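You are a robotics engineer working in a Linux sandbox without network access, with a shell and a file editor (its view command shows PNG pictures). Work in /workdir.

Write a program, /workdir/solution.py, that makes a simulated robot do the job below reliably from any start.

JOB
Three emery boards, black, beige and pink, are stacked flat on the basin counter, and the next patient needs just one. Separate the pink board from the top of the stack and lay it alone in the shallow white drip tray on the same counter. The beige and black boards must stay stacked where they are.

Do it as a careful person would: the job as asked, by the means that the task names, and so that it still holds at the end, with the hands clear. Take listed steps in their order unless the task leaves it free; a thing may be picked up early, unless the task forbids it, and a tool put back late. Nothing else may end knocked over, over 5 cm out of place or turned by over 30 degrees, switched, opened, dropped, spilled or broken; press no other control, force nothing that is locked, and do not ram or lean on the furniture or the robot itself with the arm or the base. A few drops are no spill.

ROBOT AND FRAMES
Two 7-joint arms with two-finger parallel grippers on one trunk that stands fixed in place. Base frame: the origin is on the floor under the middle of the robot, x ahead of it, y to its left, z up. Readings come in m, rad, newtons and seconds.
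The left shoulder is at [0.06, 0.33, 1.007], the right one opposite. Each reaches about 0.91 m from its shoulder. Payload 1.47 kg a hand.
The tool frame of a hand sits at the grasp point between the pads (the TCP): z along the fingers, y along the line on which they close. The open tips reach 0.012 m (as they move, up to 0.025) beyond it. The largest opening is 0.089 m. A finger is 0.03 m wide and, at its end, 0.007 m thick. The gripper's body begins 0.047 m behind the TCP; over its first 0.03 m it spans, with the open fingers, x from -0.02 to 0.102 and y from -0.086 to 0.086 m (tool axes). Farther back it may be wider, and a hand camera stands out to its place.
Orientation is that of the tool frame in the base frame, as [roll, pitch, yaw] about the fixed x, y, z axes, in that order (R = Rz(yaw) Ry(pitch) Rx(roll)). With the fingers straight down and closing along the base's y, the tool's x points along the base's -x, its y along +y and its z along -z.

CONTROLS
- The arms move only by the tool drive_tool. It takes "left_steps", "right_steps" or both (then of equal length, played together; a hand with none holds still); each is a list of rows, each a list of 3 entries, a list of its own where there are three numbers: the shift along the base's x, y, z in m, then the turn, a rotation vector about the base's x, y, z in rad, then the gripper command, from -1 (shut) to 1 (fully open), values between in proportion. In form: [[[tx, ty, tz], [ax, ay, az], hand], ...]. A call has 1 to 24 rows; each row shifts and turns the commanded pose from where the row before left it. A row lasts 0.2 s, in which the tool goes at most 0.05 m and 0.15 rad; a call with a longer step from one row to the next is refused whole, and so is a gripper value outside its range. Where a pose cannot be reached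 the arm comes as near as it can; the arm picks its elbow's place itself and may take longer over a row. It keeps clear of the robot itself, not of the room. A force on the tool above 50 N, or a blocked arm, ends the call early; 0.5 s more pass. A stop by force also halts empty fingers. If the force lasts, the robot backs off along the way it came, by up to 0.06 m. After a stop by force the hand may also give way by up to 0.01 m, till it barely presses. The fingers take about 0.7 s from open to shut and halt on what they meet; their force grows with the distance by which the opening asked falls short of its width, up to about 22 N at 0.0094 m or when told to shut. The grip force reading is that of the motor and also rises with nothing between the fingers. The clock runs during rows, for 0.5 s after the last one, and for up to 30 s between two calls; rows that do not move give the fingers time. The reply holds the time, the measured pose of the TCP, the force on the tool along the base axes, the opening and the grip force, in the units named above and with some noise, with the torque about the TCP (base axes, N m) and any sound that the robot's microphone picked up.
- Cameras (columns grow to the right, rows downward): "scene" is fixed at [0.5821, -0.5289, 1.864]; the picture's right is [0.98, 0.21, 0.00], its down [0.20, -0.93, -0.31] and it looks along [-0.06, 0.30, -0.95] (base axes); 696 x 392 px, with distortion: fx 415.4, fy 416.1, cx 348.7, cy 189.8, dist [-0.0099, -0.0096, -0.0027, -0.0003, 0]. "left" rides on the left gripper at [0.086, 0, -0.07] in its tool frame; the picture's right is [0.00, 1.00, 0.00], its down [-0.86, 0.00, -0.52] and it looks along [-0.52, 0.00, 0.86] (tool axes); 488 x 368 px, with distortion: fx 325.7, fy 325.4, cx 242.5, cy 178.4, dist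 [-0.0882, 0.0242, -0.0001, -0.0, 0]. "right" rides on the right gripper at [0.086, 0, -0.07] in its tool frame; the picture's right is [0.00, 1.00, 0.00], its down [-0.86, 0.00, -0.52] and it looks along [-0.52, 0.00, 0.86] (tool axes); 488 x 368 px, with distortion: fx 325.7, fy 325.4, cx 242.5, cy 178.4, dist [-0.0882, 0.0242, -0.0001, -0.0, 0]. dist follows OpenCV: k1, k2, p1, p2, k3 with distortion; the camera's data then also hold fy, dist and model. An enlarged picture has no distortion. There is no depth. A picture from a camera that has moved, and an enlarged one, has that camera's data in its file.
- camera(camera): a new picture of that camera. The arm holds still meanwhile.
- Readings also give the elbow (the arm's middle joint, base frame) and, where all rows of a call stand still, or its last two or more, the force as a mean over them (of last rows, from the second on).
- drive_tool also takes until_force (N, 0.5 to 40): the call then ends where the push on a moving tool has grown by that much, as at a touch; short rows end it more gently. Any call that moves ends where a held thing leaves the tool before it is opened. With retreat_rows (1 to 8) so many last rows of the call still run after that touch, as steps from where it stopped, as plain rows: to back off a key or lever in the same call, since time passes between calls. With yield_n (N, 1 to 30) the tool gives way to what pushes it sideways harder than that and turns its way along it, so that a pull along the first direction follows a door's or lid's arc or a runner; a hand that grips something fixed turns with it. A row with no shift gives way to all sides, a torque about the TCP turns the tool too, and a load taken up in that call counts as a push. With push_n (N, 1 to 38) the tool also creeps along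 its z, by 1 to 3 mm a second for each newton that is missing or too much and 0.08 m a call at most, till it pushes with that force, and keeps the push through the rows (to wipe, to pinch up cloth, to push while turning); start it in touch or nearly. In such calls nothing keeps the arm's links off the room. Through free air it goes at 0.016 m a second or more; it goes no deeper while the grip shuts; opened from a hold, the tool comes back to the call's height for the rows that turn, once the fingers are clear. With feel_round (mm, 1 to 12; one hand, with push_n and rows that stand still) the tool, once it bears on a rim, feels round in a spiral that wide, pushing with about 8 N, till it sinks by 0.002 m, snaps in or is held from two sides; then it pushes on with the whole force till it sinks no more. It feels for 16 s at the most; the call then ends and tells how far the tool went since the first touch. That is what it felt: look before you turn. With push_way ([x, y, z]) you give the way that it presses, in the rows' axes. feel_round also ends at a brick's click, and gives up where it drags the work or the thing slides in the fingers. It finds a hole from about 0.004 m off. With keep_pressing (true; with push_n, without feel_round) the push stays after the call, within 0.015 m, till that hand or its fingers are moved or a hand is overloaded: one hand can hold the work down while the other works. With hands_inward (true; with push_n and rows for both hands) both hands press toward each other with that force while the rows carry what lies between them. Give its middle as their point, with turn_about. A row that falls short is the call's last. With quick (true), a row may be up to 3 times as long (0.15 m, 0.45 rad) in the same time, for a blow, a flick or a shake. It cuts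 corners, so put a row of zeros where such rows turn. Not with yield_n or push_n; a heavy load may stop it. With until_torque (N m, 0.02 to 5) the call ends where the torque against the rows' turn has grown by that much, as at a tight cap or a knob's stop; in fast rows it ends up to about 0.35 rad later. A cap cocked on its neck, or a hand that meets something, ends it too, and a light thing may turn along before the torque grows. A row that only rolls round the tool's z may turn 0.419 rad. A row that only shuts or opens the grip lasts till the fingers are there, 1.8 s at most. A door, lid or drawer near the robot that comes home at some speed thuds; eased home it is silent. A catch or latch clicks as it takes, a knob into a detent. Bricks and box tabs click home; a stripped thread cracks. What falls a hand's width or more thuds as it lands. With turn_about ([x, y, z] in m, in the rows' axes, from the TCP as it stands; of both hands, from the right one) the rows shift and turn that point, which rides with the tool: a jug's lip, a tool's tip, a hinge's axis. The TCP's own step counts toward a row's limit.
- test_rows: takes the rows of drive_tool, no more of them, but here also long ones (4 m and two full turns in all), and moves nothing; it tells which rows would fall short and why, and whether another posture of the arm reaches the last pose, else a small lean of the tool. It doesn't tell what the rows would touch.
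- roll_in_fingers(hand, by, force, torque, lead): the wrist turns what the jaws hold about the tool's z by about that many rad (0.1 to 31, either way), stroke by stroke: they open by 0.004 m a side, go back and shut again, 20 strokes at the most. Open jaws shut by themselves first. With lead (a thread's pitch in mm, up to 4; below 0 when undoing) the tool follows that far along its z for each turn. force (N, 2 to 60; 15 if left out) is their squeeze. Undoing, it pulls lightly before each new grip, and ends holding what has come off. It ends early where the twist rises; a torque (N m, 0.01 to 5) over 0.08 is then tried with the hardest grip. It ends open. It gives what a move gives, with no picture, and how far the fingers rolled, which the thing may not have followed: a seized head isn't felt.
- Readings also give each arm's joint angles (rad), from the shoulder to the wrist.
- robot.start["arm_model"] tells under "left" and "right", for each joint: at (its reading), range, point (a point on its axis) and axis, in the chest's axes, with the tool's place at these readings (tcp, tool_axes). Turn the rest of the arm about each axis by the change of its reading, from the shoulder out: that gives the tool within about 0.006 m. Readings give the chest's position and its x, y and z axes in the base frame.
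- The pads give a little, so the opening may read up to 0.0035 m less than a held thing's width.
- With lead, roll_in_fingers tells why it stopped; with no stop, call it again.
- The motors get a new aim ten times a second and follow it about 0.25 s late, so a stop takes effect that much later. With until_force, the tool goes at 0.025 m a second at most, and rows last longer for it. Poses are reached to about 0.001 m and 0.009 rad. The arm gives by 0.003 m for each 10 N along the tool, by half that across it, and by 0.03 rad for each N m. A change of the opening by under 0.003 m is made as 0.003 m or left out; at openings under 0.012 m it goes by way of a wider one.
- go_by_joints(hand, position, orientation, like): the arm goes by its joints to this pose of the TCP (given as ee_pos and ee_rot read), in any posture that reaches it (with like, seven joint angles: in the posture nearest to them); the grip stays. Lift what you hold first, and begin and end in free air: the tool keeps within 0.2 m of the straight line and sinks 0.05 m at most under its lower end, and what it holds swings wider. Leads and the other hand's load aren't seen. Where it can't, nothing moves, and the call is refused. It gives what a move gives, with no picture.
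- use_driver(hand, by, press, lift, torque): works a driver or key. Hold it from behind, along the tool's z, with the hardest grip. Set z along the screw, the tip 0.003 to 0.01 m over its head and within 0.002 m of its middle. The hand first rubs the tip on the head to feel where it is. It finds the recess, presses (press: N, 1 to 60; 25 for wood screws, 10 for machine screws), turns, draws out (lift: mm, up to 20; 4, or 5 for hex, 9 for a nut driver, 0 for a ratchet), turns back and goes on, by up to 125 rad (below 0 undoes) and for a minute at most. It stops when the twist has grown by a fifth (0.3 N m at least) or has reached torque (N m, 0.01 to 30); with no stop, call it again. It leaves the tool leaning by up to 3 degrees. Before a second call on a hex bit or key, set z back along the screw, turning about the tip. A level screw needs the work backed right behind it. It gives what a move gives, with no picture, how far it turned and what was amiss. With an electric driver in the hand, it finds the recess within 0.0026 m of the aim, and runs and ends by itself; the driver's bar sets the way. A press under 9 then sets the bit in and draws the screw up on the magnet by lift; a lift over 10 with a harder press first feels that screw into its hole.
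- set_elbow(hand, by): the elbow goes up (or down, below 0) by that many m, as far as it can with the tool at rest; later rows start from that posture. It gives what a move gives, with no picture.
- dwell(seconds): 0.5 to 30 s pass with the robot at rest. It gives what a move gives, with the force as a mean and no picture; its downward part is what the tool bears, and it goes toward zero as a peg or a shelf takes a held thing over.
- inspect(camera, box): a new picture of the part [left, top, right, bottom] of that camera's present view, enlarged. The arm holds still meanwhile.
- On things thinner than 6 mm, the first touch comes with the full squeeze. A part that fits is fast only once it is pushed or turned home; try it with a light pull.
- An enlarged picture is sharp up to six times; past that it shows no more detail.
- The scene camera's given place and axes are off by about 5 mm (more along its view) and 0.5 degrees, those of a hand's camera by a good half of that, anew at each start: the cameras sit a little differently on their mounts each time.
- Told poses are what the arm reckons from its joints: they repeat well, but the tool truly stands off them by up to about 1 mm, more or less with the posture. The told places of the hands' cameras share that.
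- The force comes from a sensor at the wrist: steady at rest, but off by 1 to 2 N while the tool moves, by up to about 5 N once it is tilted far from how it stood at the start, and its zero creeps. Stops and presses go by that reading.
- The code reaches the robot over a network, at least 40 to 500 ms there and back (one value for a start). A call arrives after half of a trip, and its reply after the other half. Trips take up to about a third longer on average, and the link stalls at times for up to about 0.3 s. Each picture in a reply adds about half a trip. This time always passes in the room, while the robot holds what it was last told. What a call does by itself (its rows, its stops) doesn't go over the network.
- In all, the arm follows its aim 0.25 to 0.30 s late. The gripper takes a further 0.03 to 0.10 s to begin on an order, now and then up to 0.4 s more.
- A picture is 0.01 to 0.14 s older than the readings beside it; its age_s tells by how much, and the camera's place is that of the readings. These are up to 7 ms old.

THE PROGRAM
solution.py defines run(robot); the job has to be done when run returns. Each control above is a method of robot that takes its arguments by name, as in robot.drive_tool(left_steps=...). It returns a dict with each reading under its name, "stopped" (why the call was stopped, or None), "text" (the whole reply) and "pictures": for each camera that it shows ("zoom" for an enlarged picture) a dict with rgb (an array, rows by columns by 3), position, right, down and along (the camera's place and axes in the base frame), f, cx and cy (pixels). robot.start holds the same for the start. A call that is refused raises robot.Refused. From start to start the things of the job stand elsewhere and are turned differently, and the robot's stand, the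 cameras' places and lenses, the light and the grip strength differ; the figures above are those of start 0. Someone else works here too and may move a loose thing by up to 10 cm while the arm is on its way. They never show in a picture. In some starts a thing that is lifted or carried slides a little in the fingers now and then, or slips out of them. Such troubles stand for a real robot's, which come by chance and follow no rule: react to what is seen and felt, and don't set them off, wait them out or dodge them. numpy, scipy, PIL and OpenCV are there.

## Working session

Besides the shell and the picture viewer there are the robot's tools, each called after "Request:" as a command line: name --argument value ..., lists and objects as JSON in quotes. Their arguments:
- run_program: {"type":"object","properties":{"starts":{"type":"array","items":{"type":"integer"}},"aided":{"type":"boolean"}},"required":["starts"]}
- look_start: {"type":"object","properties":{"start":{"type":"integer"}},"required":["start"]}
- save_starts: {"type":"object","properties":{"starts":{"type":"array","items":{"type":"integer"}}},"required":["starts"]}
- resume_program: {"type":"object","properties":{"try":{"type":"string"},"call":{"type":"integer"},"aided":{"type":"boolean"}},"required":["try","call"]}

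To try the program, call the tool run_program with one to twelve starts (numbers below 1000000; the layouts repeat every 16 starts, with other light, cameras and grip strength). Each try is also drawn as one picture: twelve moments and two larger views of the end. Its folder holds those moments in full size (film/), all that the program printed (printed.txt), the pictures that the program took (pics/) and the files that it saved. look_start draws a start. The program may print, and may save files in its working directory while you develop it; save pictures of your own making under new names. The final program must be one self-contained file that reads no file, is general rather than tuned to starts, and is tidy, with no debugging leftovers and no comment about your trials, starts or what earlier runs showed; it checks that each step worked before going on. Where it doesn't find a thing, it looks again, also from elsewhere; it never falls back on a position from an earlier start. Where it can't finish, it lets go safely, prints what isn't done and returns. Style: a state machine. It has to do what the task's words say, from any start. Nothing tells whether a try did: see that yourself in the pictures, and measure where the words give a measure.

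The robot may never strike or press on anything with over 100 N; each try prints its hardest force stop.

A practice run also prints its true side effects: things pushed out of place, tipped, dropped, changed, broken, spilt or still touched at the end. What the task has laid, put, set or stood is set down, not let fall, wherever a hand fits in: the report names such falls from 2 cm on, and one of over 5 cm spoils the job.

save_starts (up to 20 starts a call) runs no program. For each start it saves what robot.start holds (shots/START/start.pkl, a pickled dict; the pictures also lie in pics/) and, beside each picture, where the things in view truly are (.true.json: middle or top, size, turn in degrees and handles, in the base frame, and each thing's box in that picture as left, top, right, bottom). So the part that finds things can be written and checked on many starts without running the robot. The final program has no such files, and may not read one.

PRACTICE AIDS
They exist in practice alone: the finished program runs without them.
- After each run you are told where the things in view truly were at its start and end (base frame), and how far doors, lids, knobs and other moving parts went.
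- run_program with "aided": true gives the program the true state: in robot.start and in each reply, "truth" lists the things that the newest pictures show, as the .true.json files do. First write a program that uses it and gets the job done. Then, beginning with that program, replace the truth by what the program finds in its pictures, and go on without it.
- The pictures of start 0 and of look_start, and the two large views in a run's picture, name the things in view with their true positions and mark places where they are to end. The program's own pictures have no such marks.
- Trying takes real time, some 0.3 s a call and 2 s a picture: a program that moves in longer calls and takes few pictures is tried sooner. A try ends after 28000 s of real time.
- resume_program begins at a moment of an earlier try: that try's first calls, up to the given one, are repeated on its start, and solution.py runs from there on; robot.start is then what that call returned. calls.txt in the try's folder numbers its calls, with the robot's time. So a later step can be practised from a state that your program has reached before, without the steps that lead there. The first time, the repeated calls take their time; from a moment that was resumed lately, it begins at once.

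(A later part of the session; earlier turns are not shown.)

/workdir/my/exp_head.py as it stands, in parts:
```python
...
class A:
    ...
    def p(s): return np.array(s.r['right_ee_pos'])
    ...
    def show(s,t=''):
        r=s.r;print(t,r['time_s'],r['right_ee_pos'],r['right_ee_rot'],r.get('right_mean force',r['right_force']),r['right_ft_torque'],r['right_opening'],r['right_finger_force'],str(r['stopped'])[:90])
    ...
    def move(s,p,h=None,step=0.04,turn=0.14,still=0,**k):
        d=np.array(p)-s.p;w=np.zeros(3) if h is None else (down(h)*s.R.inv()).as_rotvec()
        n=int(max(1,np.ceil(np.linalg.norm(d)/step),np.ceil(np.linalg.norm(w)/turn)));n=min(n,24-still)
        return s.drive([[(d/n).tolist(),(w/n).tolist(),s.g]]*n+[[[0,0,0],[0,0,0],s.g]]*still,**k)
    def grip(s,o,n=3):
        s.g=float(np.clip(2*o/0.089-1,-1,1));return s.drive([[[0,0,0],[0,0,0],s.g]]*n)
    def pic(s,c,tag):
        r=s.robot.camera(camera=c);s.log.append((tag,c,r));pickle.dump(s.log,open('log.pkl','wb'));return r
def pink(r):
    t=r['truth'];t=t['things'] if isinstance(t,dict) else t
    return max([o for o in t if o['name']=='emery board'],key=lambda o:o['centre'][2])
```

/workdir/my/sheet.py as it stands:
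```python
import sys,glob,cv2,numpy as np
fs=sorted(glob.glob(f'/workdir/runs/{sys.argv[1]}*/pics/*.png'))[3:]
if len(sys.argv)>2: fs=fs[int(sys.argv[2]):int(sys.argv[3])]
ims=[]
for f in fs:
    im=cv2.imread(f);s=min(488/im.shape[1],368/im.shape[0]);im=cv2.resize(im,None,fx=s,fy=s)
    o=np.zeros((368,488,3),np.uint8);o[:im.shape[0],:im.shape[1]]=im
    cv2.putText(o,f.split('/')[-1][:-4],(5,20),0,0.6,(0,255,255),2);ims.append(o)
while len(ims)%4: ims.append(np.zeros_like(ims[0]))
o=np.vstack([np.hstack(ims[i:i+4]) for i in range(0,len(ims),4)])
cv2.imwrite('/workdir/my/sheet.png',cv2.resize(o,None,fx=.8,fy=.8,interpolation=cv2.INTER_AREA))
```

Request:
run_program --starts '[6,3]' --aided true

```text
start 6: the program ran to its end; ended at 153 s after 107 calls; force stops 0; side effects: none; picture: runs/004_start6/film.png
truly, at the start (base frame, m): emery board middle [0.56, -0.11, 0.941], turned -90.0 degrees; drip mat top [0.654, -0.372, 0.934], turned -11.0 degrees; emery board middle [0.56, -0.08, 0.932], turned -90.0 degrees; emery board middle [0.56, -0.095, 0.937], turned -90.0 degrees; drip tray middle [0.654, -0.372, 0.934], turned -11.0 degrees; air pump power switch middle [0.703, 0.209, 0.992], turned to -10.0 degrees (shut -10.0, open 10.0); air pump middle [0.7, 0.25, 0.966], turned -98.0 degrees
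truly, at the end (base frame, m): emery board middle [0.58, -0.109, 0.932], turned -90.0 degrees; drip mat top [0.654, -0.372, 0.934], turned -11.0 degrees; emery board middle [0.538, -0.094, 0.932], turned -91.0 degrees; emery board middle [0.559, -0.079, 0.932], turned -90.0 degrees; drip tray middle [0.654, -0.372, 0.934], turned -11.0 degrees; hot tap middle [0.9, -0.043, 0.966], turned to 0.0 degrees (shut 0.0, open 120.0); air pump power switch middle [0.703, 0.209, 0.992], turned to -10.0 degrees (shut -10.0, open 10.0); cold tap middle [0.9, -0.21, 0.966], turned to 0.0 degrees (shut 0.0, open 120.0); cotton jar middle [0.86, -0.312, 1.001], turned -90.0 degrees; cotton jar lid middle [0.86, -0.312, 1.06], turned -90.0 degrees; air pump middle [0.7, 0.25, 0.966], turned -98.0 degrees; air pump cord middle [0.823, 0.198, 0.941]
truly, parts that move: air pump power switch turns from -10 (shut) to 10 (open) degrees: -10 at the start, -10 to -10 on the way, -10 at the end; cold tap turns from 0 (shut) to 120 (open) degrees: 0 at the start, 0 to 0 on the way, 0 at the end; hot tap turns from 0 (shut) to 120 (open) degrees: 0 at the start, 0 to 0 on the way, 0 at the end
-0.11, 0.07, 0.1] [0.0, -0.02, 0.0] 0.0068 0.1 None
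[([0.573, -0.109, 0.935], -90.0, 19), ([0.55, -0.094, 0.937], -90.0, 0), ([0.559, -0.08, 0.932], -90.0, 0)]
back 58.3 [0.5597, -0.1096, 0.9638] [-3.138, 0.002, -1.578] [-0.2, -0.2, 1.1] [-0.05, -0.02, -0.01] 0.0068 0.0 None
grip depth 2.6 67.4 [0.56, -0.1103, 0.9652] [3.138, 0.007, -1.569] [-0.11, -0.04, 0.06] [0.01, -0.01, 0.0] 0.008 0.1 None
[([0.578, -0.109, 0.935], -90.0, 14), ([0.544, -0.094, 0.935], -90.0, 17), ([0.559, -0.08, 0.932], -90.0, 0)]
back 75.3 [0.5597, -0.109, 0.9641] [3.138, 0.007, -1.569] [0.1, 0.2, 0.9] [-0.03, 0.0, 0.0] 0.008 0.1 stopped in row 12 (right hand): the force on the tool changed by as much as was asked; the
grip depth 3.2 82.0 [0.5596, -0.1099, 0.9651] [3.138, -0.005, -1.569] [0.07, -0.11, 0.15] [0.0, 0.02, 0.0] 0.0076 0.0 None
[([0.579, -0.109, 0.932], -90.0, 0), ([0.543, -0.094, 0.935], -90.0, 17), ([0.559, -0.079, 0.932], -90.0, 0)]
back 89.7 [0.5602, -0.1101, 0.9639] [3.138, -0.005, -1.569] [0.3, 0.0, 0.8] [-0.01, 0.01, 0.0] 0.0076 0.1 stopped in row 12 (right hand): the force on the tool changed by as much as was asked; the
grip depth 3.7 96.6 [0.5602, -0.1107, 0.9644] [-3.138, 0.002, -1.572] [0.12, 0.07, 0.15] [0.0, 0.03, 0.0] 0.0076 0.1 None
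[([0.58, -0.109, 0.932], -90.0, 0), ([0.541, -0.094, 0.935], -90.0, 15), ([0.559, -0.079, 0.932], -90.0, 0)]
back 104.0 [0.5593, -0.11, 0.9622] [-3.14, 0.002, -1.572] [-0.1, 0.1, 0.1] [-0.02, -0.01, 0.0] 0.0076 0.1 None
grip depth 4.3 110.7 [0.5599, -0.1092, 0.9638] [-3.138, 0.002, -1.572] [0.01, -0.03, 0.19] [0.0, 0.0, 0.0] 0.0072 0.1 None
[([0.58, -0.109, 0.932], -90.0, 0), ([0.538, -0.094, 0.932], -90.0, 0), ([0.559, -0.079, 0.932], -90.0, 0)]
back 118.3 [0.5597, -0.1094, 0.9606] [-3.14, 0.002, -1.572] [0.2, 0.1, 0.1] [-0.02, 0.03, 0.0] 0.0072 0.2 None
grip depth 5.1 128.4 [0.5595, -0.11, 0.963] [3.138, -0.005, -1.564] [-0.1, 0.34, 0.05] [-0.04, -0.01, 0.0] 0.0084 0.1 None
[([0.58, -0.109, 0.932], -90.0, 0), ([0.538, -0.094, 0.932], -90.0, 0), ([0.559, -0.079, 0.932], -90.0, 0)]
back 136.0 [0.5593, -0.1102, 0.9608] [3.138, -0.005, -1.564] [-0.1, 0.0, 0.1] [0.0, 0.0, 0.01] 0.0084 0.1 None
grip depth 5.2 142.7 [0.56, -0.1099, 0.9628] [-3.138, 0.002, -1.573] [-0.03, 0.02, 0.02] [-0.01, 0.0, 0.0] 0.0087 0.1 None
[([0.58, -0.109, 0.932], -90.0, 0), ([0.538, -0.094, 0.932], -90.0, 0), ([0.559, -0.079, 0.932], -90.0, 0)]
back 150.5 [0.5598, -0.1099, 0.9598] [-3.138, 0.002, -1.573] [0.0, 0.0, 0.2] [-0.01, 0.01, 0.0] 0.0087 0.0 None

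start 3: the program ran to its end; ended at 155 s after 113 calls; force stops 0; side effects: none; picture: runs/004_start3/film.png
truly, at the start (base frame, m): emery board middle [0.61, -0.11, 0.941], turned -90.0 degrees; drip mat top [0.676, -0.37, 0.934], turned -5.0 degrees; emery board middle [0.61, -0.08, 0.932], turned -90.0 degrees; emery board middle [0.61, -0.095, 0.937], turned -90.0 degrees; drip tray middle [0.676, -0.37, 0.934], turned -5.0 degrees
truly, at the end (base frame, m): emery board middle [0.638, -0.111, 0.932], turned -91.0 degrees; drip mat top [0.676, -0.37, 0.934], turned -5.0 degrees; emery board middle [0.617, -0.095, 0.935], turned -91.0 degrees; emery board middle [0.6, -0.079, 0.932], turned -91.0 degrees; drip tray middle [0.676, -0.37, 0.934], turned -5.0 degrees; cotton jar middle [0.91, -0.312, 1.001], turned -90.0 degrees; air pump middle [0.75, 0.25, 0.966], turned -98.0 degrees; air pump cord middle [0.873, 0.198, 0.941]
 0.18, 0.06] [-0.01, 0.06, 0.0] 0.0077 0.1 None
[([0.633, -0.111, 0.932], -90.0, 0), ([0.613, -0.095, 0.937], -90.0, 0), ([0.611, -0.08, 0.932], -90.0, 0)]
back 78.7 [0.61, -0.1099, 0.964] [-3.14, 0.003, -1.576] [0.3, 0.2, 0.6] [-0.04, 0.06, 0.01] 0.0077 0.0 stopped in row 11 (right hand): the force on the tool changed by as much as was asked; the
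grip depth 3.2 85.2 [0.6106, -0.1099, 0.965] [-3.14, 0.003, -1.567] [0.37, 0.09, -0.02] [-0.01, 0.05, 0.01] 0.0077 0.2 None
[([0.634, -0.111, 0.932], -90.0, 0), ([0.614, -0.095, 0.937], -90.0, 0), ([0.611, -0.08, 0.932], -90.0, 0)]
back 92.7 [0.6104, -0.1107, 0.964] [-3.14, 0.002, -1.567] [0.2, 0.1, 0.7] [-0.05, 0.05, 0.01] 0.0077 0.0 stopped in row 12 (right hand): the force on the tool changed by as much as was asked; the
grip depth 3.4 99.1 [0.6096, -0.1102, 0.9651] [3.14, -0.002, -1.571] [0.3, 0.14, 0.02] [-0.03, 0.03, 0.01] 0.0072 0.2 None
[([0.635, -0.111, 0.932], -90.0, 0), ([0.615, -0.095, 0.937], -90.0, 0), ([0.611, -0.08, 0.932], -90.0, 0)]
back 106.3 [0.6102, -0.1103, 0.9641] [3.14, -0.002, -1.571] [0.4, 0.1, 0.4] [-0.01, 0.07, 0.01] 0.0072 0.0 stopped in row 11 (right hand): the force on the tool changed by as much as was asked; the
grip depth 4.1 114.9 [0.6101, -0.1101, 0.964] [-3.135, 0.002, -1.571] [0.32, 0.11, 0.45] [0.0, 0.06, 0.01] 0.0084 0.0 None
[([0.636, -0.111, 0.932], -90.0, 0), ([0.614, -0.095, 0.937], -91.0, 0), ([0.611, -0.08, 0.932], -90.0, 0)]
back 122.8 [0.6097, -0.1092, 0.9639] [-3.135, 0.002, -1.571] [0.2, 0.0, 0.7] [0.01, 0.04, 0.01] 0.0084 0.1 stopped in row 11 (right hand): the force on the tool changed by as much as was asked; the
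grip depth 5.0 130.2 [0.6098, -0.1104, 0.9638] [3.141, -0.002, -1.571] [0.44, -0.03, 1.18] [-0.01, 0.04, 0.0] 0.0089 0.1 None
[([0.637, -0.111, 0.932], -90.0, 0), ([0.614, -0.095, 0.937], -90.0, 0), ([0.606, -0.08, 0.932], -90.0, 0)]
back 137.2 [0.6106, -0.1104, 0.964] [3.141, -0.002, -1.571] [0.3, 0.2, 0.6] [-0.01, 0.05, 0.01] 0.0089 0.2 stopped in row 11 (right hand): the force on the tool changed by as much as was asked; the
grip depth 5.5 144.9 [0.6097, -0.1101, 0.9628] [3.138, 0.007, -1.571] [0.44, 0.08, 0.36] [-0.02, 0.05, 0.01] 0.0077 0.2 None
[([0.637, -0.111, 0.932], -90.0, 0), ([0.616, -0.095, 0.935], -91.0, 17), ([0.601, -0.08, 0.932], -91.0, 0)]
back 152.3 [0.6106, -0.1099, 0.9624] [3.138, 0.007, -1.571] [0.2, -0.1, 0.3] [0.01, 0.02, 0.01] 0.0077 0.0 stopped in row 12 (right hand): the force on the tool changed by as much as was asked; the
```

Request:
save_starts --starts '[16,17,18,19,20,21,22,23,24,25,26,27,28,29,30,31,32,33,34,35]'

```text
shots/16: start.pkl, pics/000_scene.true.json, pics/000_right.true.json, pics/000_left.true.json
shots/17: start.pkl, pics/000_scene.true.json, pics/000_right.true.json, pics/000_left.true.json
shots/18: start.pkl, pics/000_scene.true.json, pics/000_right.true.json, pics/000_left.true.json
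shots/19: start.pkl, pics/000_scene.true.json, pics/000_right.true.json, pics/000_left.true.json
shots/20: start.pkl, pics/000_scene.true.json, pics/000_right.true.json, pics/000_left.true.json
shots/21: start.pkl, pics/000_scene.true.json, pics/000_right.true.json, pics/000_left.true.json
shots/22: start.pkl, pics/000_scene.true.json, pics/000_right.true.json, pics/000_left.true.json
shots/23: start.pkl, pics/000_scene.true.json, pics/000_right.true.json, pics/000_left.true.json
shots/24: start.pkl, pics/000_scene.true.json, pics/000_right.true.json, pics/000_left.true.json
shots/25: start.pkl, pics/000_scene.true.json, pics/000_right.true.json, pics/000_left.true.json
shots/26: start.pkl, pics/000_scene.true.json, pics/000_right.true.json, pics/000_left.true.json
shots/27: start.pkl, pics/000_scene.true.json, pics/000_right.true.json, pics/000_left.true.json
shots/28: start.pkl, pics/000_scene.true.json, pics/000_right.true.json, pics/000_left.true.json
shots/29: start.pkl, pics/000_scene.true.json, pics/000_right.true.json, pics/000_left.true.json
shots/30: start.pkl, pics/000_scene.true.json, pics/000_right.true.json, pics/000_left.true.json
shots/31: start.pkl, pics/000_scene.true.json, pics/000_right.true.json, pics/000_left.true.json
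shots/32: start.pkl, pics/000_scene.true.json, pics/000_right.true.json, pics/000_left.true.json
shots/33: start.pkl, pics/000_scene.true.json, pics/000_right.true.json, pics/000_left.true.json
shots/34: start.pkl, pics/000_scene.true.json, pics/000_right.true.json, pics/000_left.true.json
shots/35: start.pkl, pics/000_scene.true.json, pics/000_right.true.json, pics/000_left.true.json
```

Request:
save_starts --starts '[36,37,38,39,40,41,42,43,44,45,46,47,48,49,50,51,52,53,54,55]'

```text
shots/36: start.pkl, pics/000_scene.true.json, pics/000_right.true.json, pics/000_left.true.json
shots/37: start.pkl, pics/000_scene.true.json, pics/000_right.true.json, pics/000_left.true.json
shots/38: start.pkl, pics/000_scene.true.json, pics/000_right.true.json, pics/000_left.true.json
shots/39: start.pkl, pics/000_scene.true.json, pics/000_right.true.json, pics/000_left.true.json
shots/40: start.pkl, pics/000_scene.true.json, pics/000_right.true.json, pics/000_left.true.json
shots/41: start.pkl, pics/000_scene.true.json, pics/000_right.true.json, pics/000_left.true.json
shots/42: start.pkl, pics/000_scene.true.json, pics/000_right.true.json, pics/000_left.true.json
shots/43: start.pkl, pics/000_scene.true.json, pics/000_right.true.json, pics/000_left.true.json
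shots/44: start.pkl, pics/000_scene.true.json, pics/000_right.true.json, pics/000_left.true.json
shots/45: start.pkl, pics/000_scene.true.json, pics/000_right.true.json, pics/000_left.true.json
shots/46: start.pkl, pics/000_scene.true.json, pics/000_right.true.json, pics/000_left.true.json
shots/47: start.pkl, pics/000_scene.true.json, pics/000_right.true.json, pics/000_left.true.json
shots/48: start.pkl, pics/000_scene.true.json, pics/000_right.true.json, pics/000_left.true.json
shots/49: start.pkl, pics/000_scene.true.json, pics/000_right.true.json, pics/000_left.true.json
shots/50: start.pkl, pics/000_scene.true.json, pics/000_right.true.json, pics/000_left.true.json
shots/51: start.pkl, pics/000_scene.true.json, pics/000_right.true.json, pics/000_left.true.json
shots/52: start.pkl, pics/000_scene.true.json, pics/000_right.true.json, pics/000_left.true.json
shots/53: start.pkl, pics/000_scene.true.json, pics/000_right.true.json, pics/000_left.true.json
shots/54: start.pkl, pics/000_scene.true.json, pics/000_right.true.json, pics/000_left.true.json
shots/55: start.pkl, pics/000_scene.true.json, pics/000_right.true.json, pics/000_left.true.json
```

```bash
cd /workdir; for s in 6 3; do head -16 runs/004_start$s/printed.txt | cut -c1-500; done; cd my; python3 sheet.py 004_start6 0 8
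```

```text
rim 11.1 [0.6226, -0.1102, 0.9674] [-3.14, 0.0, -1.573] [0.0, 0.1, 0.6] [-0.01, 0.03, 0.0] 0.0076 0.1 stopped in row 14 (right hand): the force on the tool changed by as much as was asked; the
counter 19.4 [0.5589, -0.2309, 0.9549] [3.138, -0.007, -1.564] [-0.2, 0.0, 0.5] [0.0, 0.0, 0.01] 0.0076 0.1 stopped in row 22 (right hand): the force on the tool changed by as much as was asked; the
70 {'stopped': None, 'text': 'every row is in reach', 'every row is in reach': '', 'pictures': {}}
80 {'stopped': None, 'text': 'every row is in reach', 'every row is in reach': '', 'pictures': {}}
90 {'stopped': None, 'text': 'every row is in reach', 'every row is in reach': '', 'pictures': {}}
100 {'stopped': None, 'text': 'every row is in reach', 'every row is in reach': '', 'pictures': {}}
110 {'stopped': None, 'text': 'every row is in reach', 'every row is in reach': '', 'pictures': {}}
top 30.9 [0.5607, -0.1097, 0.968] [3.14, -0.003, -1.569] [0.2, 0.2, 1.4] [-0.01, 0.03, 0.0] 0.0072 0.0 stopped in row 13 (right hand): the force on the tool changed by as much as was asked; the
grip depth 1.2 36.5 [0.56, -0.1103, 0.9679] [3.14, -0.003, -1.569] [0.03, -0.11, 1.73] [0.04, -0.01, 0.0] 0.0084 0.2 None
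[([0.565, -0.11, 0.941], -90.0, 0), ([0.562, -0.095, 0.937], -90.0, 0), ([0.56, -0.08, 0.932], -90.0, 0)]
back 44.0 [0.5601, -0.1092, 0.968] [3.14, -0.003, -1.569] [-0.1, 0.0, 1.0] [0.02, 0.01, 0.0] 0.0084 0.1 stopped in row 11 (right hand): the force on the tool changed by as much as was asked; the
grip depth 1.8 50.9 [0.56, -0.1094, 0.9662] [-3.138, 0.002, -1.578] [-0.11, 0.07, 0.1] [0.0, -0.02, 0.0] 0.0068 0.1 None
[([0.573, -0.109, 0.935], -90.0, 19), ([0.55, -0.094, 0.937], -90.0, 0), ([0.559, -0.08, 0.932], -90.0, 0)]
back 58.3 [0.5597, -0.1096, 0.9638] [-3.138, 0.002, -1.578] [-0.2, -0.2, 1.1] [-0.05, -0.02, -0.01] 0.0068 0.0 None
grip depth 2.6 67.4 [0.56, -0.1103, 0.9652] [3.138, 0.007, -1.569] [-0.11, -0.04, 0.06] [0.01, -0.01, 0.0] 0.008 0.1 None
[([0.578, -0.109, 0.935], -90.0, 14), ([0.544, -0.094, 0.935], -90.0, 17), ([0.559, -0.08, 0.932], -90.0, 0)]
rim 11.1 [0.6718, -0.1104, 0.9671] [3.138, 0.005, -1.567] [-0.2, 0.0, 0.5] [-0.01, 0.04, 0.0] 0.0072 0.7 stopped in row 15 (right hand): the force on the tool changed by as much as was asked; the
counter 19.4 [0.611, -0.2294, 0.9551] [-3.138, -0.002, -1.567] [-0.2, 0.0, 0.6] [0.01, 0.03, 0.0] 0.0072 0.1 stopped in row 22 (right hand): the force on the tool changed by as much as was asked; the
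70 {'stopped': None, 'text': 'every row is in reach', 'every row is in reach': '', 'pictures': {}}
80 {'stopped': None, 'text': 'every row is in reach', 'every row is in reach': '', 'pictures': {}}
90 {'stopped': None, 'text': 'every row is in reach', 'every row is in reach': '', 'pictures': {}}
100 {'stopped': None, 'text': 'every row is in reach', 'every row is in reach': '', 'pictures': {}}
110 {'stopped': None, 'text': 'every row is in reach', 'every row is in reach': '', 'pictures': {}}
top 30.6 [0.6108, -0.11, 0.9682] [3.14, -0.002, -1.571] [0.2, 0.3, 1.0] [-0.02, 0.05, 0.01] 0.0079 0.1 stopped in row 14 (right hand): the force on the tool changed by as much as was asked; the
grip depth 0.9 39.2 [0.6098, -0.1102, 0.9679] [3.14, -0.002, -1.576] [-0.09, 0.27, 1.82] [0.04, 0.0, 0.01] 0.0079 0.1 None
[([0.621, -0.111, 0.941], -90.0, 0), ([0.611, -0.096, 0.937], -90.0, 0), ([0.61, -0.08, 0.932], -90.0, 0)]
back 45.9 [0.6103, -0.1095, 0.9684] [3.14, -0.002, -1.576] [0.0, 0.4, 1.0] [-0.04, 0.02, 0.01] 0.0079 0.0 stopped in row 10 (right hand): the force on the tool changed by as much as was asked; the
grip depth 2.6 55.6 [0.6101, -0.1106, 0.9658] [3.14, -0.001, -1.567] [0.28, 0.2, -0.02] [-0.04, 0.05, 0.0] 0.0079 0.1 None
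[([0.633, -0.111, 0.932], -90.0, 0), ([0.612, -0.095, 0.937], -90.0, 0), ([0.611, -0.08, 0.932], -90.0, 0)]
back 63.0 [0.6103, -0.1091, 0.964] [3.14, -0.001, -1.567] [0.2, 0.2, 0.5] [-0.01, 0.05, 0.01] 0.0079 0.1 stopped in row 12 (right hand): the force on the tool changed by as much as was asked; the
grip depth 2.2 71.6 [0.6105, -0.1097, 0.9651] [-3.14, 0.003, -1.576] [0.28, 0.18, 0.06] [-0.01, 0.06, 0.0] 0.0077 0.1 None
[([0.633, -0.111, 0.932], -90.0, 0), ([0.613, -0.095, 0.937], -90.0, 0), ([0.611, -0.08, 0.932], -90.0, 0)]
```

View /workdir/my/sheet.png

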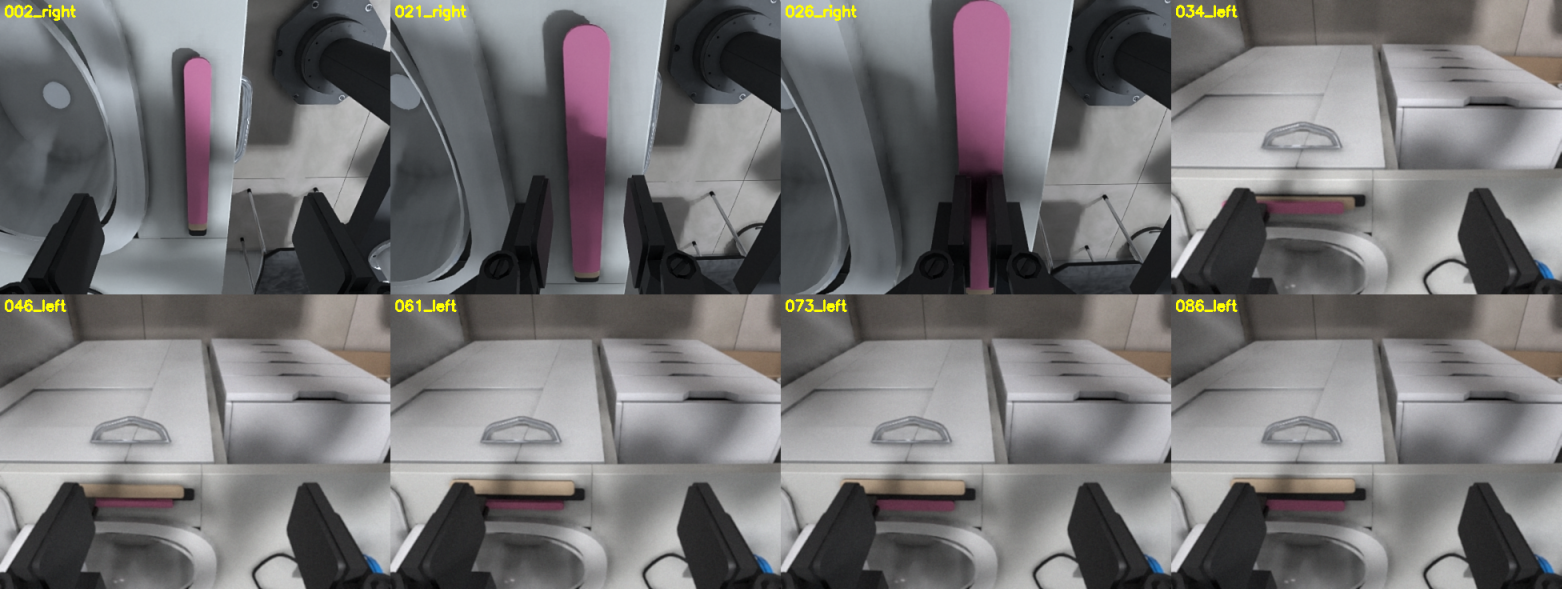

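```bash
cd /workdir; cat my/exp_head.py - > solution.py <<'E'
def boards(r): return [(o['centre'],o['yaw'],o['tilt']) for o in r['truth'] if o['name']=='emery board']
def run(robot):
    a=A(robot);Z=[0,0,0]
    c=np.array(pink(robot.start)['centre']);H=-np.pi/2
    a.move(c+[0,-0.04,0.12],H);a.pic('right','look')
    a.grip(0.036);a.move(c+[0,-0.01,0.045],H);a.pic('right','hover')
    a.grip(0.012);a.move(c+[0,0,0.036],H);a.move(c+[0,0,0.02],step=0.001,until_force=2.5);a.show('top');top=a.p[2]
    a.move(a.p+[0,0,0.004],H)
    ask=0.017 if c[0]<0.58 else 0.008
    for depth in ((3.6,4.2,4.8,5.4,3,2.5,2,1.5)):
        a.grip(0.032)
        for i in range(4):
            a.move([c[0],c[1],top-depth/1000],H,step=0.005,still=1)
            if abs(top-a.p[2]-depth/1000)<0.0003: break
        z=a.p[2]
        a.grip(ask);print('depth %.1f -> %.1f'%((top-z)*1000,(top-a.p[2])*1000),a.r['right_opening'],a.r['right_finger_force'],a.r['right_mean force'])
        if a.r['right_finger_force']<3: break
        a.move(a.p+[0,0,0.008],step=0.003);a.move(a.p+[0,-0.03,0],step=0.01);print('   ',a.p,boards(a.pic('left','lift')),a.r['stopped'])
        a.move([c[0],c[1],a.p[2]],step=0.01);a.move([c[0],c[1],z-0.003],step=0.001,until_force=2);print('    back %.1f'%((top-a.p[2])*1000),a.r['right_opening'],a.r['right_finger_force'])
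        a.grip(0.032);a.move([c[0],c[1],top+0.004])
E
```

```text
(no output)
```

Request:
run_program --starts '[6,3,8,1]' --aided true

```text
start 6: the program ran to its end; ended at 130 s after 92 calls; force stops 0; side effects: none; picture: runs/007_start6/film.png
truly, at the start (base frame, m): emery board middle [0.56, -0.11, 0.941], turned -90.0 degrees; drip mat top [0.654, -0.372, 0.934], turned -11.0 degrees; emery board middle [0.56, -0.08, 0.932], turned -90.0 degrees; emery board middle [0.56, -0.095, 0.937], turned -90.0 degrees; drip tray middle [0.654, -0.372, 0.934], turned -11.0 degrees; air pump power switch middle [0.703, 0.209, 0.992], turned to -10.0 degrees (shut -10.0, open 10.0); air pump middle [0.7, 0.25, 0.966], turned -98.0 degrees
truly, at the end (base frame, m): emery board middle [0.566, -0.109, 0.941], turned -89.0 degrees; drip mat top [0.654, -0.372, 0.934], turned -11.0 degrees; emery board middle [0.563, -0.095, 0.937], turned -90.0 degrees; emery board middle [0.56, -0.08, 0.932], turned -90.0 degrees; drip tray middle [0.654, -0.372, 0.934], turned -11.0 degrees; hot tap middle [0.9, -0.043, 0.966], turned to 0.0 degrees (shut 0.0, open 120.0); air pump power switch middle [0.703, 0.209, 0.992], turned to -10.0 degrees (shut -10.0, open 10.0); cold tap middle [0.9, -0.21, 0.966], turned to 0.0 degrees (shut 0.0, open 120.0); cotton jar middle [0.86, -0.312, 1.001], turned -90.0 degrees; cotton jar lid middle [0.86, -0.312, 1.06], turned -90.0 degrees; air pump middle [0.7, 0.25, 0.966], turned -98.0 degrees; air pump cord middle [0.823, 0.198, 0.941]
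truly, parts that move: air pump power switch turns from -10 (shut) to 10 (open) degrees: -10 at the start, -10 to -10 on the way, -10 at the end; cold tap turns from 0 (shut) to 120 (open) degrees: 0 at the start, 0 to 0 on the way, 0 at the end; hot tap turns from 0 (shut) to 120 (open) degrees: 0 at the start, 0 to 0 on the way, 0 at the end
top 12.5 [0.5601, -0.1095, 0.9682] [3.138, -0.005, -1.571] [0.1, 0.1, 1.0] [0.02, 0.03, 0.01] 0.0122 0.2 stopped in row 13 (right hand): the force on the tool changed by as much as was asked; the
depth 3.6 -> 3.6 0.0201 18.2 [-0.06, -0.04, 0.09]
    [ 0.5599 -0.1399  0.9728] [([0.56, -0.14, 0.949], -90.0, 0), ([0.56, -0.095, 0.937], -90.0, 0), ([0.56, -0.08, 0.932], -90.0, 0)] None
    back 3.8 0.0201 18.6
depth 4.2 -> 4.0 0.0201 18.3 [-0.18, -0.12, 0.17]
    [ 0.5593 -0.1396  0.9719] [([0.564, -0.11, 0.941], -91.0, 0), ([0.56, -0.095, 0.937], -90.0, 0), ([0.56, -0.08, 0.932], -90.0, 0)] None
    back 0.7 0.0175 0.4
depth 4.9 -> 4.8 0.0201 18.2 [-0.06, 0.13, -0.01]
    [ 0.5601 -0.1399  0.9706] [([0.56, -0.14, 0.949], -90.0, 0), ([0.56, -0.095, 0.937], -89.0, 0), ([0.56, -0.08, 0.932], -90.0, 0)] None
    back 4.7 0.0201 18.5
depth 5.0 -> 4.8 0.0201 18.5 [-0.1, 0.01, 0.17]
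    [ 0.5595 -0.1396  0.9711] [([0.56, -0.14, 0.949], -90.0, 0), ([0.56, -0.095, 0.937], -90.0, 0), ([0.56, -0.08, 0.932], -90.0, 0)] None
    back 5.1 0.0201 15.3
depth 3.0 -> 2.9 0.0201 18.6 [0.07, -0.11, 0.17]
    [ 0.5602 -0.1391  0.9738] [([0.561, -0.138, 0.95], -90.0, 0), ([0.56, -0.095, 0.937], -90.0, 0), ([0.56, -0.08, 0.932], -90.0, 0)] None
    back 2.9 0.0201 18.4
depth 2.9 -> 2.7 0.0201 18.0 [0.17, 0.11, 0.18]
    [ 0.5611 -0.1399  0.9738] [([0.561, -0.139, 0.949], -90.0, 0), ([0.56, -0.095, 0.937], -90.0, 0), ([0.56, -0.08, 0.932], -90.0, 0)] None
    back 3.0 0.0201 18.6
depth 2.3 -> 2.1 0.0201 19.0 [0.04, 0.07, 0.02]
    [ 0.5595 -0.1404  0.9739] [([0.56, -0.139, 0.95], -90.0, 0), ([0.56, -0.094, 0.937], -90.0, 0), ([0.56, -0.08, 0.932], -90.0, 0)] None
    back 2.3 0.0201 18.7
depth 1.3 -> 0.4 0.0175 0.2 [0.22, -0.05, 2.04]

start 3: the program ran to its end; ended at 121 s after 89 calls; force stops 0; side effects: emery board is still touched; picture: runs/007_start3/film.png
truly, at the start (base frame, m): emery board middle [0.61, -0.11, 0.941], turned -90.0 degrees; drip mat top [0.676, -0.37, 0.934], turned -5.0 degrees; emery board middle [0.61, -0.08, 0.932], turned -90.0 degrees; emery board middle [0.61, -0.095, 0.937], turned -90.0 degrees; drip tray middle [0.676, -0.37, 0.934], turned -5.0 degrees
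truly, at the end (base frame, m): emery board middle [0.614, -0.11, 0.941], turned -90.0 degrees; drip mat top [0.676, -0.37, 0.934], turned -5.0 degrees; emery board middle [0.612, -0.094, 0.936], turned -90.0 degrees; emery board middle [0.611, -0.08, 0.932], turned -90.0 degrees; drip tray middle [0.676, -0.37, 0.934], turned -5.0 degrees; cotton jar middle [0.91, -0.312, 1.001], turned -90.0 degrees; air pump middle [0.75, 0.25, 0.966], turned -98.0 degrees; air pump cord middle [0.873, 0.198, 0.941]
top 12.0 [0.6098, -0.1106, 0.9684] [3.142, 0.0, -1.567] [0.1, 0.1, 1.1] [0.0, 0.03, 0.0] 0.012 0.0 stopped in row 12 (right hand): the force on the tool changed by as much as was asked; the
depth 3.4 -> 4.3 0.0199 28.6 [0.3, -0.01, 0.36]
    [ 0.6095 -0.1411  0.9729] [([0.609, -0.14, 0.95], -90.0, 0), ([0.61, -0.095, 0.937], -90.0, 0), ([0.61, -0.08, 0.932], -90.0, 0)] None
    back 4.4 0.0199 28.2
depth 4.5 -> 3.4 0.0199 27.4 [0.22, 0.13, 0.13]
    [ 0.61   -0.1397  0.9723] [([0.61, -0.139, 0.949], -90.0, 0), ([0.61, -0.095, 0.937], -90.0, 0), ([0.61, -0.08, 0.932], -90.0, 0)] None
    back 3.9 0.0199 27.8
depth 4.5 -> 4.4 0.0199 28.1 [0.23, 0.32, 0.1]
    [ 0.6096 -0.1403  0.9726] [([0.609, -0.139, 0.95], -90.0, 0), ([0.61, -0.095, 0.937], -90.0, 0), ([0.61, -0.08, 0.932], -90.0, 0)] None
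    back 4.7 0.0199 27.9
depth 5.4 -> 4.8 0.0199 27.7 [0.57, 0.11, 0.67]
    [ 0.6101 -0.1397  0.9705] [([0.61, -0.139, 0.949], -90.0, 0), ([0.61, -0.095, 0.937], -90.0, 0), ([0.61, -0.08, 0.932], -90.0, 0)] None
    back 5.0 0.0199 27.7
depth 3.0 -> 3.0 0.0199 27.6 [0.33, 0.18, 0.0]
    [ 0.6093 -0.1391  0.9734] [([0.609, -0.14, 0.949], -90.0, 0), ([0.611, -0.095, 0.937], -90.0, 0), ([0.61, -0.08, 0.932], -90.0, 0)] None
    back 3.0 0.0199 28.7
depth 2.6 -> 2.6 0.0199 28.1 [0.38, 0.21, 0.2]
    [ 0.6093 -0.1409  0.9738] [([0.609, -0.14, 0.949], -90.0, 0), ([0.611, -0.095, 0.937], -90.0, 0), ([0.61, -0.08, 0.932], -90.0, 0)] None
    back 2.9 0.0199 27.9
depth 2.2 -> 2.2 0.0199 27.8 [0.34, 0.15, 0.11]
    [ 0.6104 -0.14    0.9747] [([0.61, -0.14, 0.95], -90.0, 0), ([0.611, -0.095, 0.937], -90.0, 0), ([0.61, -0.08, 0.932], -90.0, 0)] None
    back 2.6 0.0199 27.7
depth 1.6 -> 0.2 0.0079 0.0 [0.15, 0.06, 2.04]

start 8: the program ran to its end; ended at 136 s after 97 calls; force stops 0; side effects: emery board is still touched; picture: runs/007_start8/film.png
truly, at the start (base frame, m): emery board middle [0.56, -0.16, 0.941], turned -90.0 degrees; drip mat top [0.646, -0.441, 0.934], turned -16.0 degrees; pot autoclave start button middle [0.615, 0.367, 0.97], slid to -0.0 (shut 0.0, open 0.003); drip tray middle [0.646, -0.441, 0.934], turned -16.0 degrees; emery board middle [0.56, -0.145, 0.937], turned -90.0 degrees; emery board middle [0.56, -0.13, 0.932], turned -90.0 degrees; pot autoclave middle [0.746, 0.456, 1.083], turned -86.0 degrees
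truly, at the end (base frame, m): emery board middle [0.566, -0.159, 0.941], turned -89.0 degrees; drip mat top [0.646, -0.441, 0.934], turned -16.0 degrees; emery board middle [0.563, -0.144, 0.937], turned -90.0 degrees; emery board middle [0.561, -0.13, 0.932], turned -90.0 degrees; drip tray middle [0.646, -0.441, 0.934], turned -16.0 degrees; pot autoclave start button middle [0.615, 0.367, 0.97], slid to -0.0 (shut 0.0, open 0.003); air pump power switch middle [0.703, 0.159, 0.992], turned to -10.0 degrees (shut -10.0, open 10.0); cotton jar middle [0.86, -0.362, 1.001], turned -90.0 degrees; cotton jar lid middle [0.86, -0.362, 1.06], turned -90.0 degrees; air pump middle [0.7, 0.2, 0.966], turned -98.0 degrees; air pump cord middle [0.823, 0.148, 0.941]; pot autoclave middle [0.746, 0.456, 1.083], turned -86.0 degrees
truly, parts that move: pot autoclave start button slides from 0 (shut) to 3 (open) mm: -0 at the start, -0 to -0 on the way, -0 at the end; air pump power switch turns from -10 (shut) to 10 (open) degrees: -10 at the start, -10 to -10 on the way, -10 at the end
top 12.9 [0.5605, -0.16, 0.9678] [-3.14, -0.002, -1.571] [0.1, -0.1, 1.2] [0.03, 0.02, 0.0] 0.0115 0.0 stopped in row 13 (right hand): the force on the tool changed by as much as was asked; the
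depth 3.6 -> 4.4 0.0201 18.7 [-0.07, -0.02, 0.22]
    [ 0.5596 -0.1897  0.9719] [([0.56, -0.19, 0.949], -90.0, 0), ([0.56, -0.145, 0.937], -90.0, 0), ([0.56, -0.13, 0.932], -90.0, 0)] None
    back 4.6 0.0201 18.9
depth 4.3 -> 3.6 0.0201 18.8 [0.29, -0.06, -0.2]
    [ 0.5606 -0.1897  0.9717] [([0.56, -0.189, 0.949], -90.0, 0), ([0.56, -0.145, 0.937], -90.0, 0), ([0.56, -0.13, 0.932], -90.0, 0)] None
    back 3.4 0.0201 18.8
depth 4.9 -> 5.0 0.0201 18.8 [0.3, -0.13, -0.1]
    [ 0.5597 -0.1896  0.9711] [([0.56, -0.188, 0.95], -90.0, 0), ([0.56, -0.145, 0.937], -90.0, 0), ([0.56, -0.13, 0.932], -90.0, 0)] None
    back 4.9 0.0201 18.5
depth 4.9 -> 4.9 0.0201 18.5 [-0.25, 0.02, 0.02]
    [ 0.5599 -0.19    0.9709] [([0.56, -0.189, 0.949], -90.0, 0), ([0.561, -0.145, 0.937], -90.0, 0), ([0.56, -0.13, 0.932], -90.0, 0)] None
    back 5.1 0.0201 18.1
depth 3.4 -> 3.3 0.0201 19.0 [0.03, -0.01, -0.21]
    [ 0.5594 -0.1902  0.9731] [([0.559, -0.189, 0.95], -90.0, 0), ([0.56, -0.144, 0.937], -90.0, 0), ([0.56, -0.13, 0.932], -90.0, 0)] None
    back 3.3 0.0201 18.8
depth 2.0 -> 2.0 0.0201 18.7 [0.03, 0.15, -0.29]
    [ 0.5599 -0.1898  0.9735] [([0.56, -0.188, 0.949], -90.0, 0), ([0.56, -0.144, 0.937], -90.0, 0), ([0.56, -0.13, 0.932], -90.0, 0)] None
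    back 2.4 0.0201 18.5
depth 1.6 -> 2.4 0.0201 18.7 [-0.05, 0.23, 0.18]
    [ 0.5594 -0.1901  0.9742] [([0.559, -0.189, 0.95], -90.0, 0), ([0.561, -0.145, 0.937], -90.0, 0), ([0.56, -0.13, 0.932], -90.0, 0)] None
    back 2.4 0.0201 18.2
depth 1.7 -> 0.3 0.017 0.0 [-0.2, -0.11, 1.89]

start 1: the program ran to its end; ended at 112 s after 84 calls; force stops 0; side effects: emery board is still touched; picture: runs/007_start1/film.png
truly, at the start (base frame, m): emery board middle [0.66, -0.11, 0.941], turned -90.0 degrees; drip mat top [0.752, -0.387, 0.934], turned -1.0 degrees; drip tray middle [0.752, -0.387, 0.934], turned -1.0 degrees; emery board middle [0.66, -0.095, 0.937], turned -90.0 degrees; emery board middle [0.66, -0.08, 0.932], turned -90.0 degrees
truly, at the end (base frame, m): emery board middle [0.665, -0.107, 0.941], turned -90.0 degrees; drip mat top [0.752, -0.387, 0.934], turned -1.0 degrees; emery board middle [0.663, -0.095, 0.936], turned -90.0 degrees; emery board middle [0.66, -0.08, 0.932], turned -90.0 degrees; drip tray middle [0.752, -0.387, 0.934], turned -1.0 degrees; hot tap middle [1.0, -0.043, 0.966], turned to 0.0 degrees (shut 0.0, open 120.0); air pump power switch middle [0.803, 0.209, 0.992], turned to -10.0 degrees (shut -10.0, open 10.0); cold tap middle [1.0, -0.21, 0.966], turned to 0.0 degrees (shut 0.0, open 120.0); cotton jar middle [0.96, -0.312, 1.001], turned -90.0 degrees; cotton jar lid middle [0.96, -0.312, 1.06], turned -90.0 degrees; air pump middle [0.8, 0.25, 0.966], turned -98.0 degrees; air pump cord middle [0.923, 0.198, 0.941]
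truly, parts that move: cold tap turns from 0 (shut) to 120 (open) degrees: 0 at the start, 0 to 0 on the way, 0 at the end; hot tap turns from 0 (shut) to 120 (open) degrees: 0 at the start, 0 to 0 on the way, 0 at the end; air pump power switch turns from -10 (shut) to 10 (open) degrees: -10 at the start, -10 to -10 on the way, -10 at the end
top 12.0 [0.6601, -0.1094, 0.968] [-3.142, 0.002, -1.566] [-0.1, -0.1, 1.4] [0.01, 0.01, -0.01] 0.012 0.4 stopped in row 12 (right hand): the force on the tool changed by as much as was asked; the
depth 3.0 -> 3.0 0.0199 21.0 [0.11, -0.14, 0.06]
    [ 0.6596 -0.1398  0.9722] [([0.66, -0.14, 0.949], -90.0, 0), ([0.66, -0.095, 0.937], -90.0, 0), ([0.66, -0.08, 0.932], -90.0, 0)] None
    back 3.2 0.0199 20.9
depth 4.0 -> 3.8 0.0199 20.9 [0.15, 0.12, 0.1]
    [ 0.6603 -0.1396  0.9719] [([0.66, -0.139, 0.949], -90.0, 0), ([0.66, -0.095, 0.937], -91.0, 0), ([0.66, -0.08, 0.932], -90.0, 0)] None
    back 3.9 0.0199 21.2
depth 5.1 -> 4.7 0.0199 20.8 [0.11, 0.04, 0.7]
    [ 0.6597 -0.1391  0.9706] [([0.66, -0.139, 0.949], -89.0, 0), ([0.66, -0.095, 0.937], -91.0, 0), ([0.66, -0.08, 0.932], -90.0, 0)] None
    back 4.6 0.0199 20.5
depth 5.3 -> 4.9 0.0199 20.5 [0.09, -0.05, 0.48]
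    [ 0.6597 -0.1406  0.9711] [([0.66, -0.14, 0.949], -90.0, 0), ([0.66, -0.095, 0.937], -91.0, 0), ([0.66, -0.08, 0.932], -90.0, 0)] None
    back 5.0 0.0199 21.0
depth 2.8 -> 2.8 0.0199 21.2 [0.03, 0.03, -0.09]
    [ 0.6602 -0.1399  0.9724] [([0.66, -0.138, 0.948], -90.0, 0), ([0.661, -0.095, 0.937], -90.0, 0), ([0.66, -0.08, 0.932], -90.0, 0)] None
    back 2.9 0.0199 21.2
depth 1.7 -> 2.1 0.0199 20.7 [0.33, 0.0, -0.24]
    [ 0.6597 -0.1399  0.973 ] [([0.66, -0.138, 0.949], -90.0, 0), ([0.661, -0.095, 0.937], -90.0, 0), ([0.66, -0.08, 0.932], -90.0, 0)] None
    back 2.9 0.0199 20.3
depth 1.8 -> 0.4 0.0084 0.0 [-0.04, 0.0, 2.33]
```

```bash
cd /workdir; for s in 6 3 8 1; do echo == $s; head -9 runs/005_start$s/printed.txt | cut -c1-200; done
```

```text
== 6
== 3
== 8
== 1head: cannot open 'runs/005_start6/printed.txt' for reading: No such file or directory
head: cannot open 'runs/005_start3/printed.txt' for reading: No such file or directory
head: cannot open 'runs/005_start8/printed.txt' for reading: No such file or directory
head: cannot open 'runs/005_start1/printed.txt' for reading: No such file or directory
```

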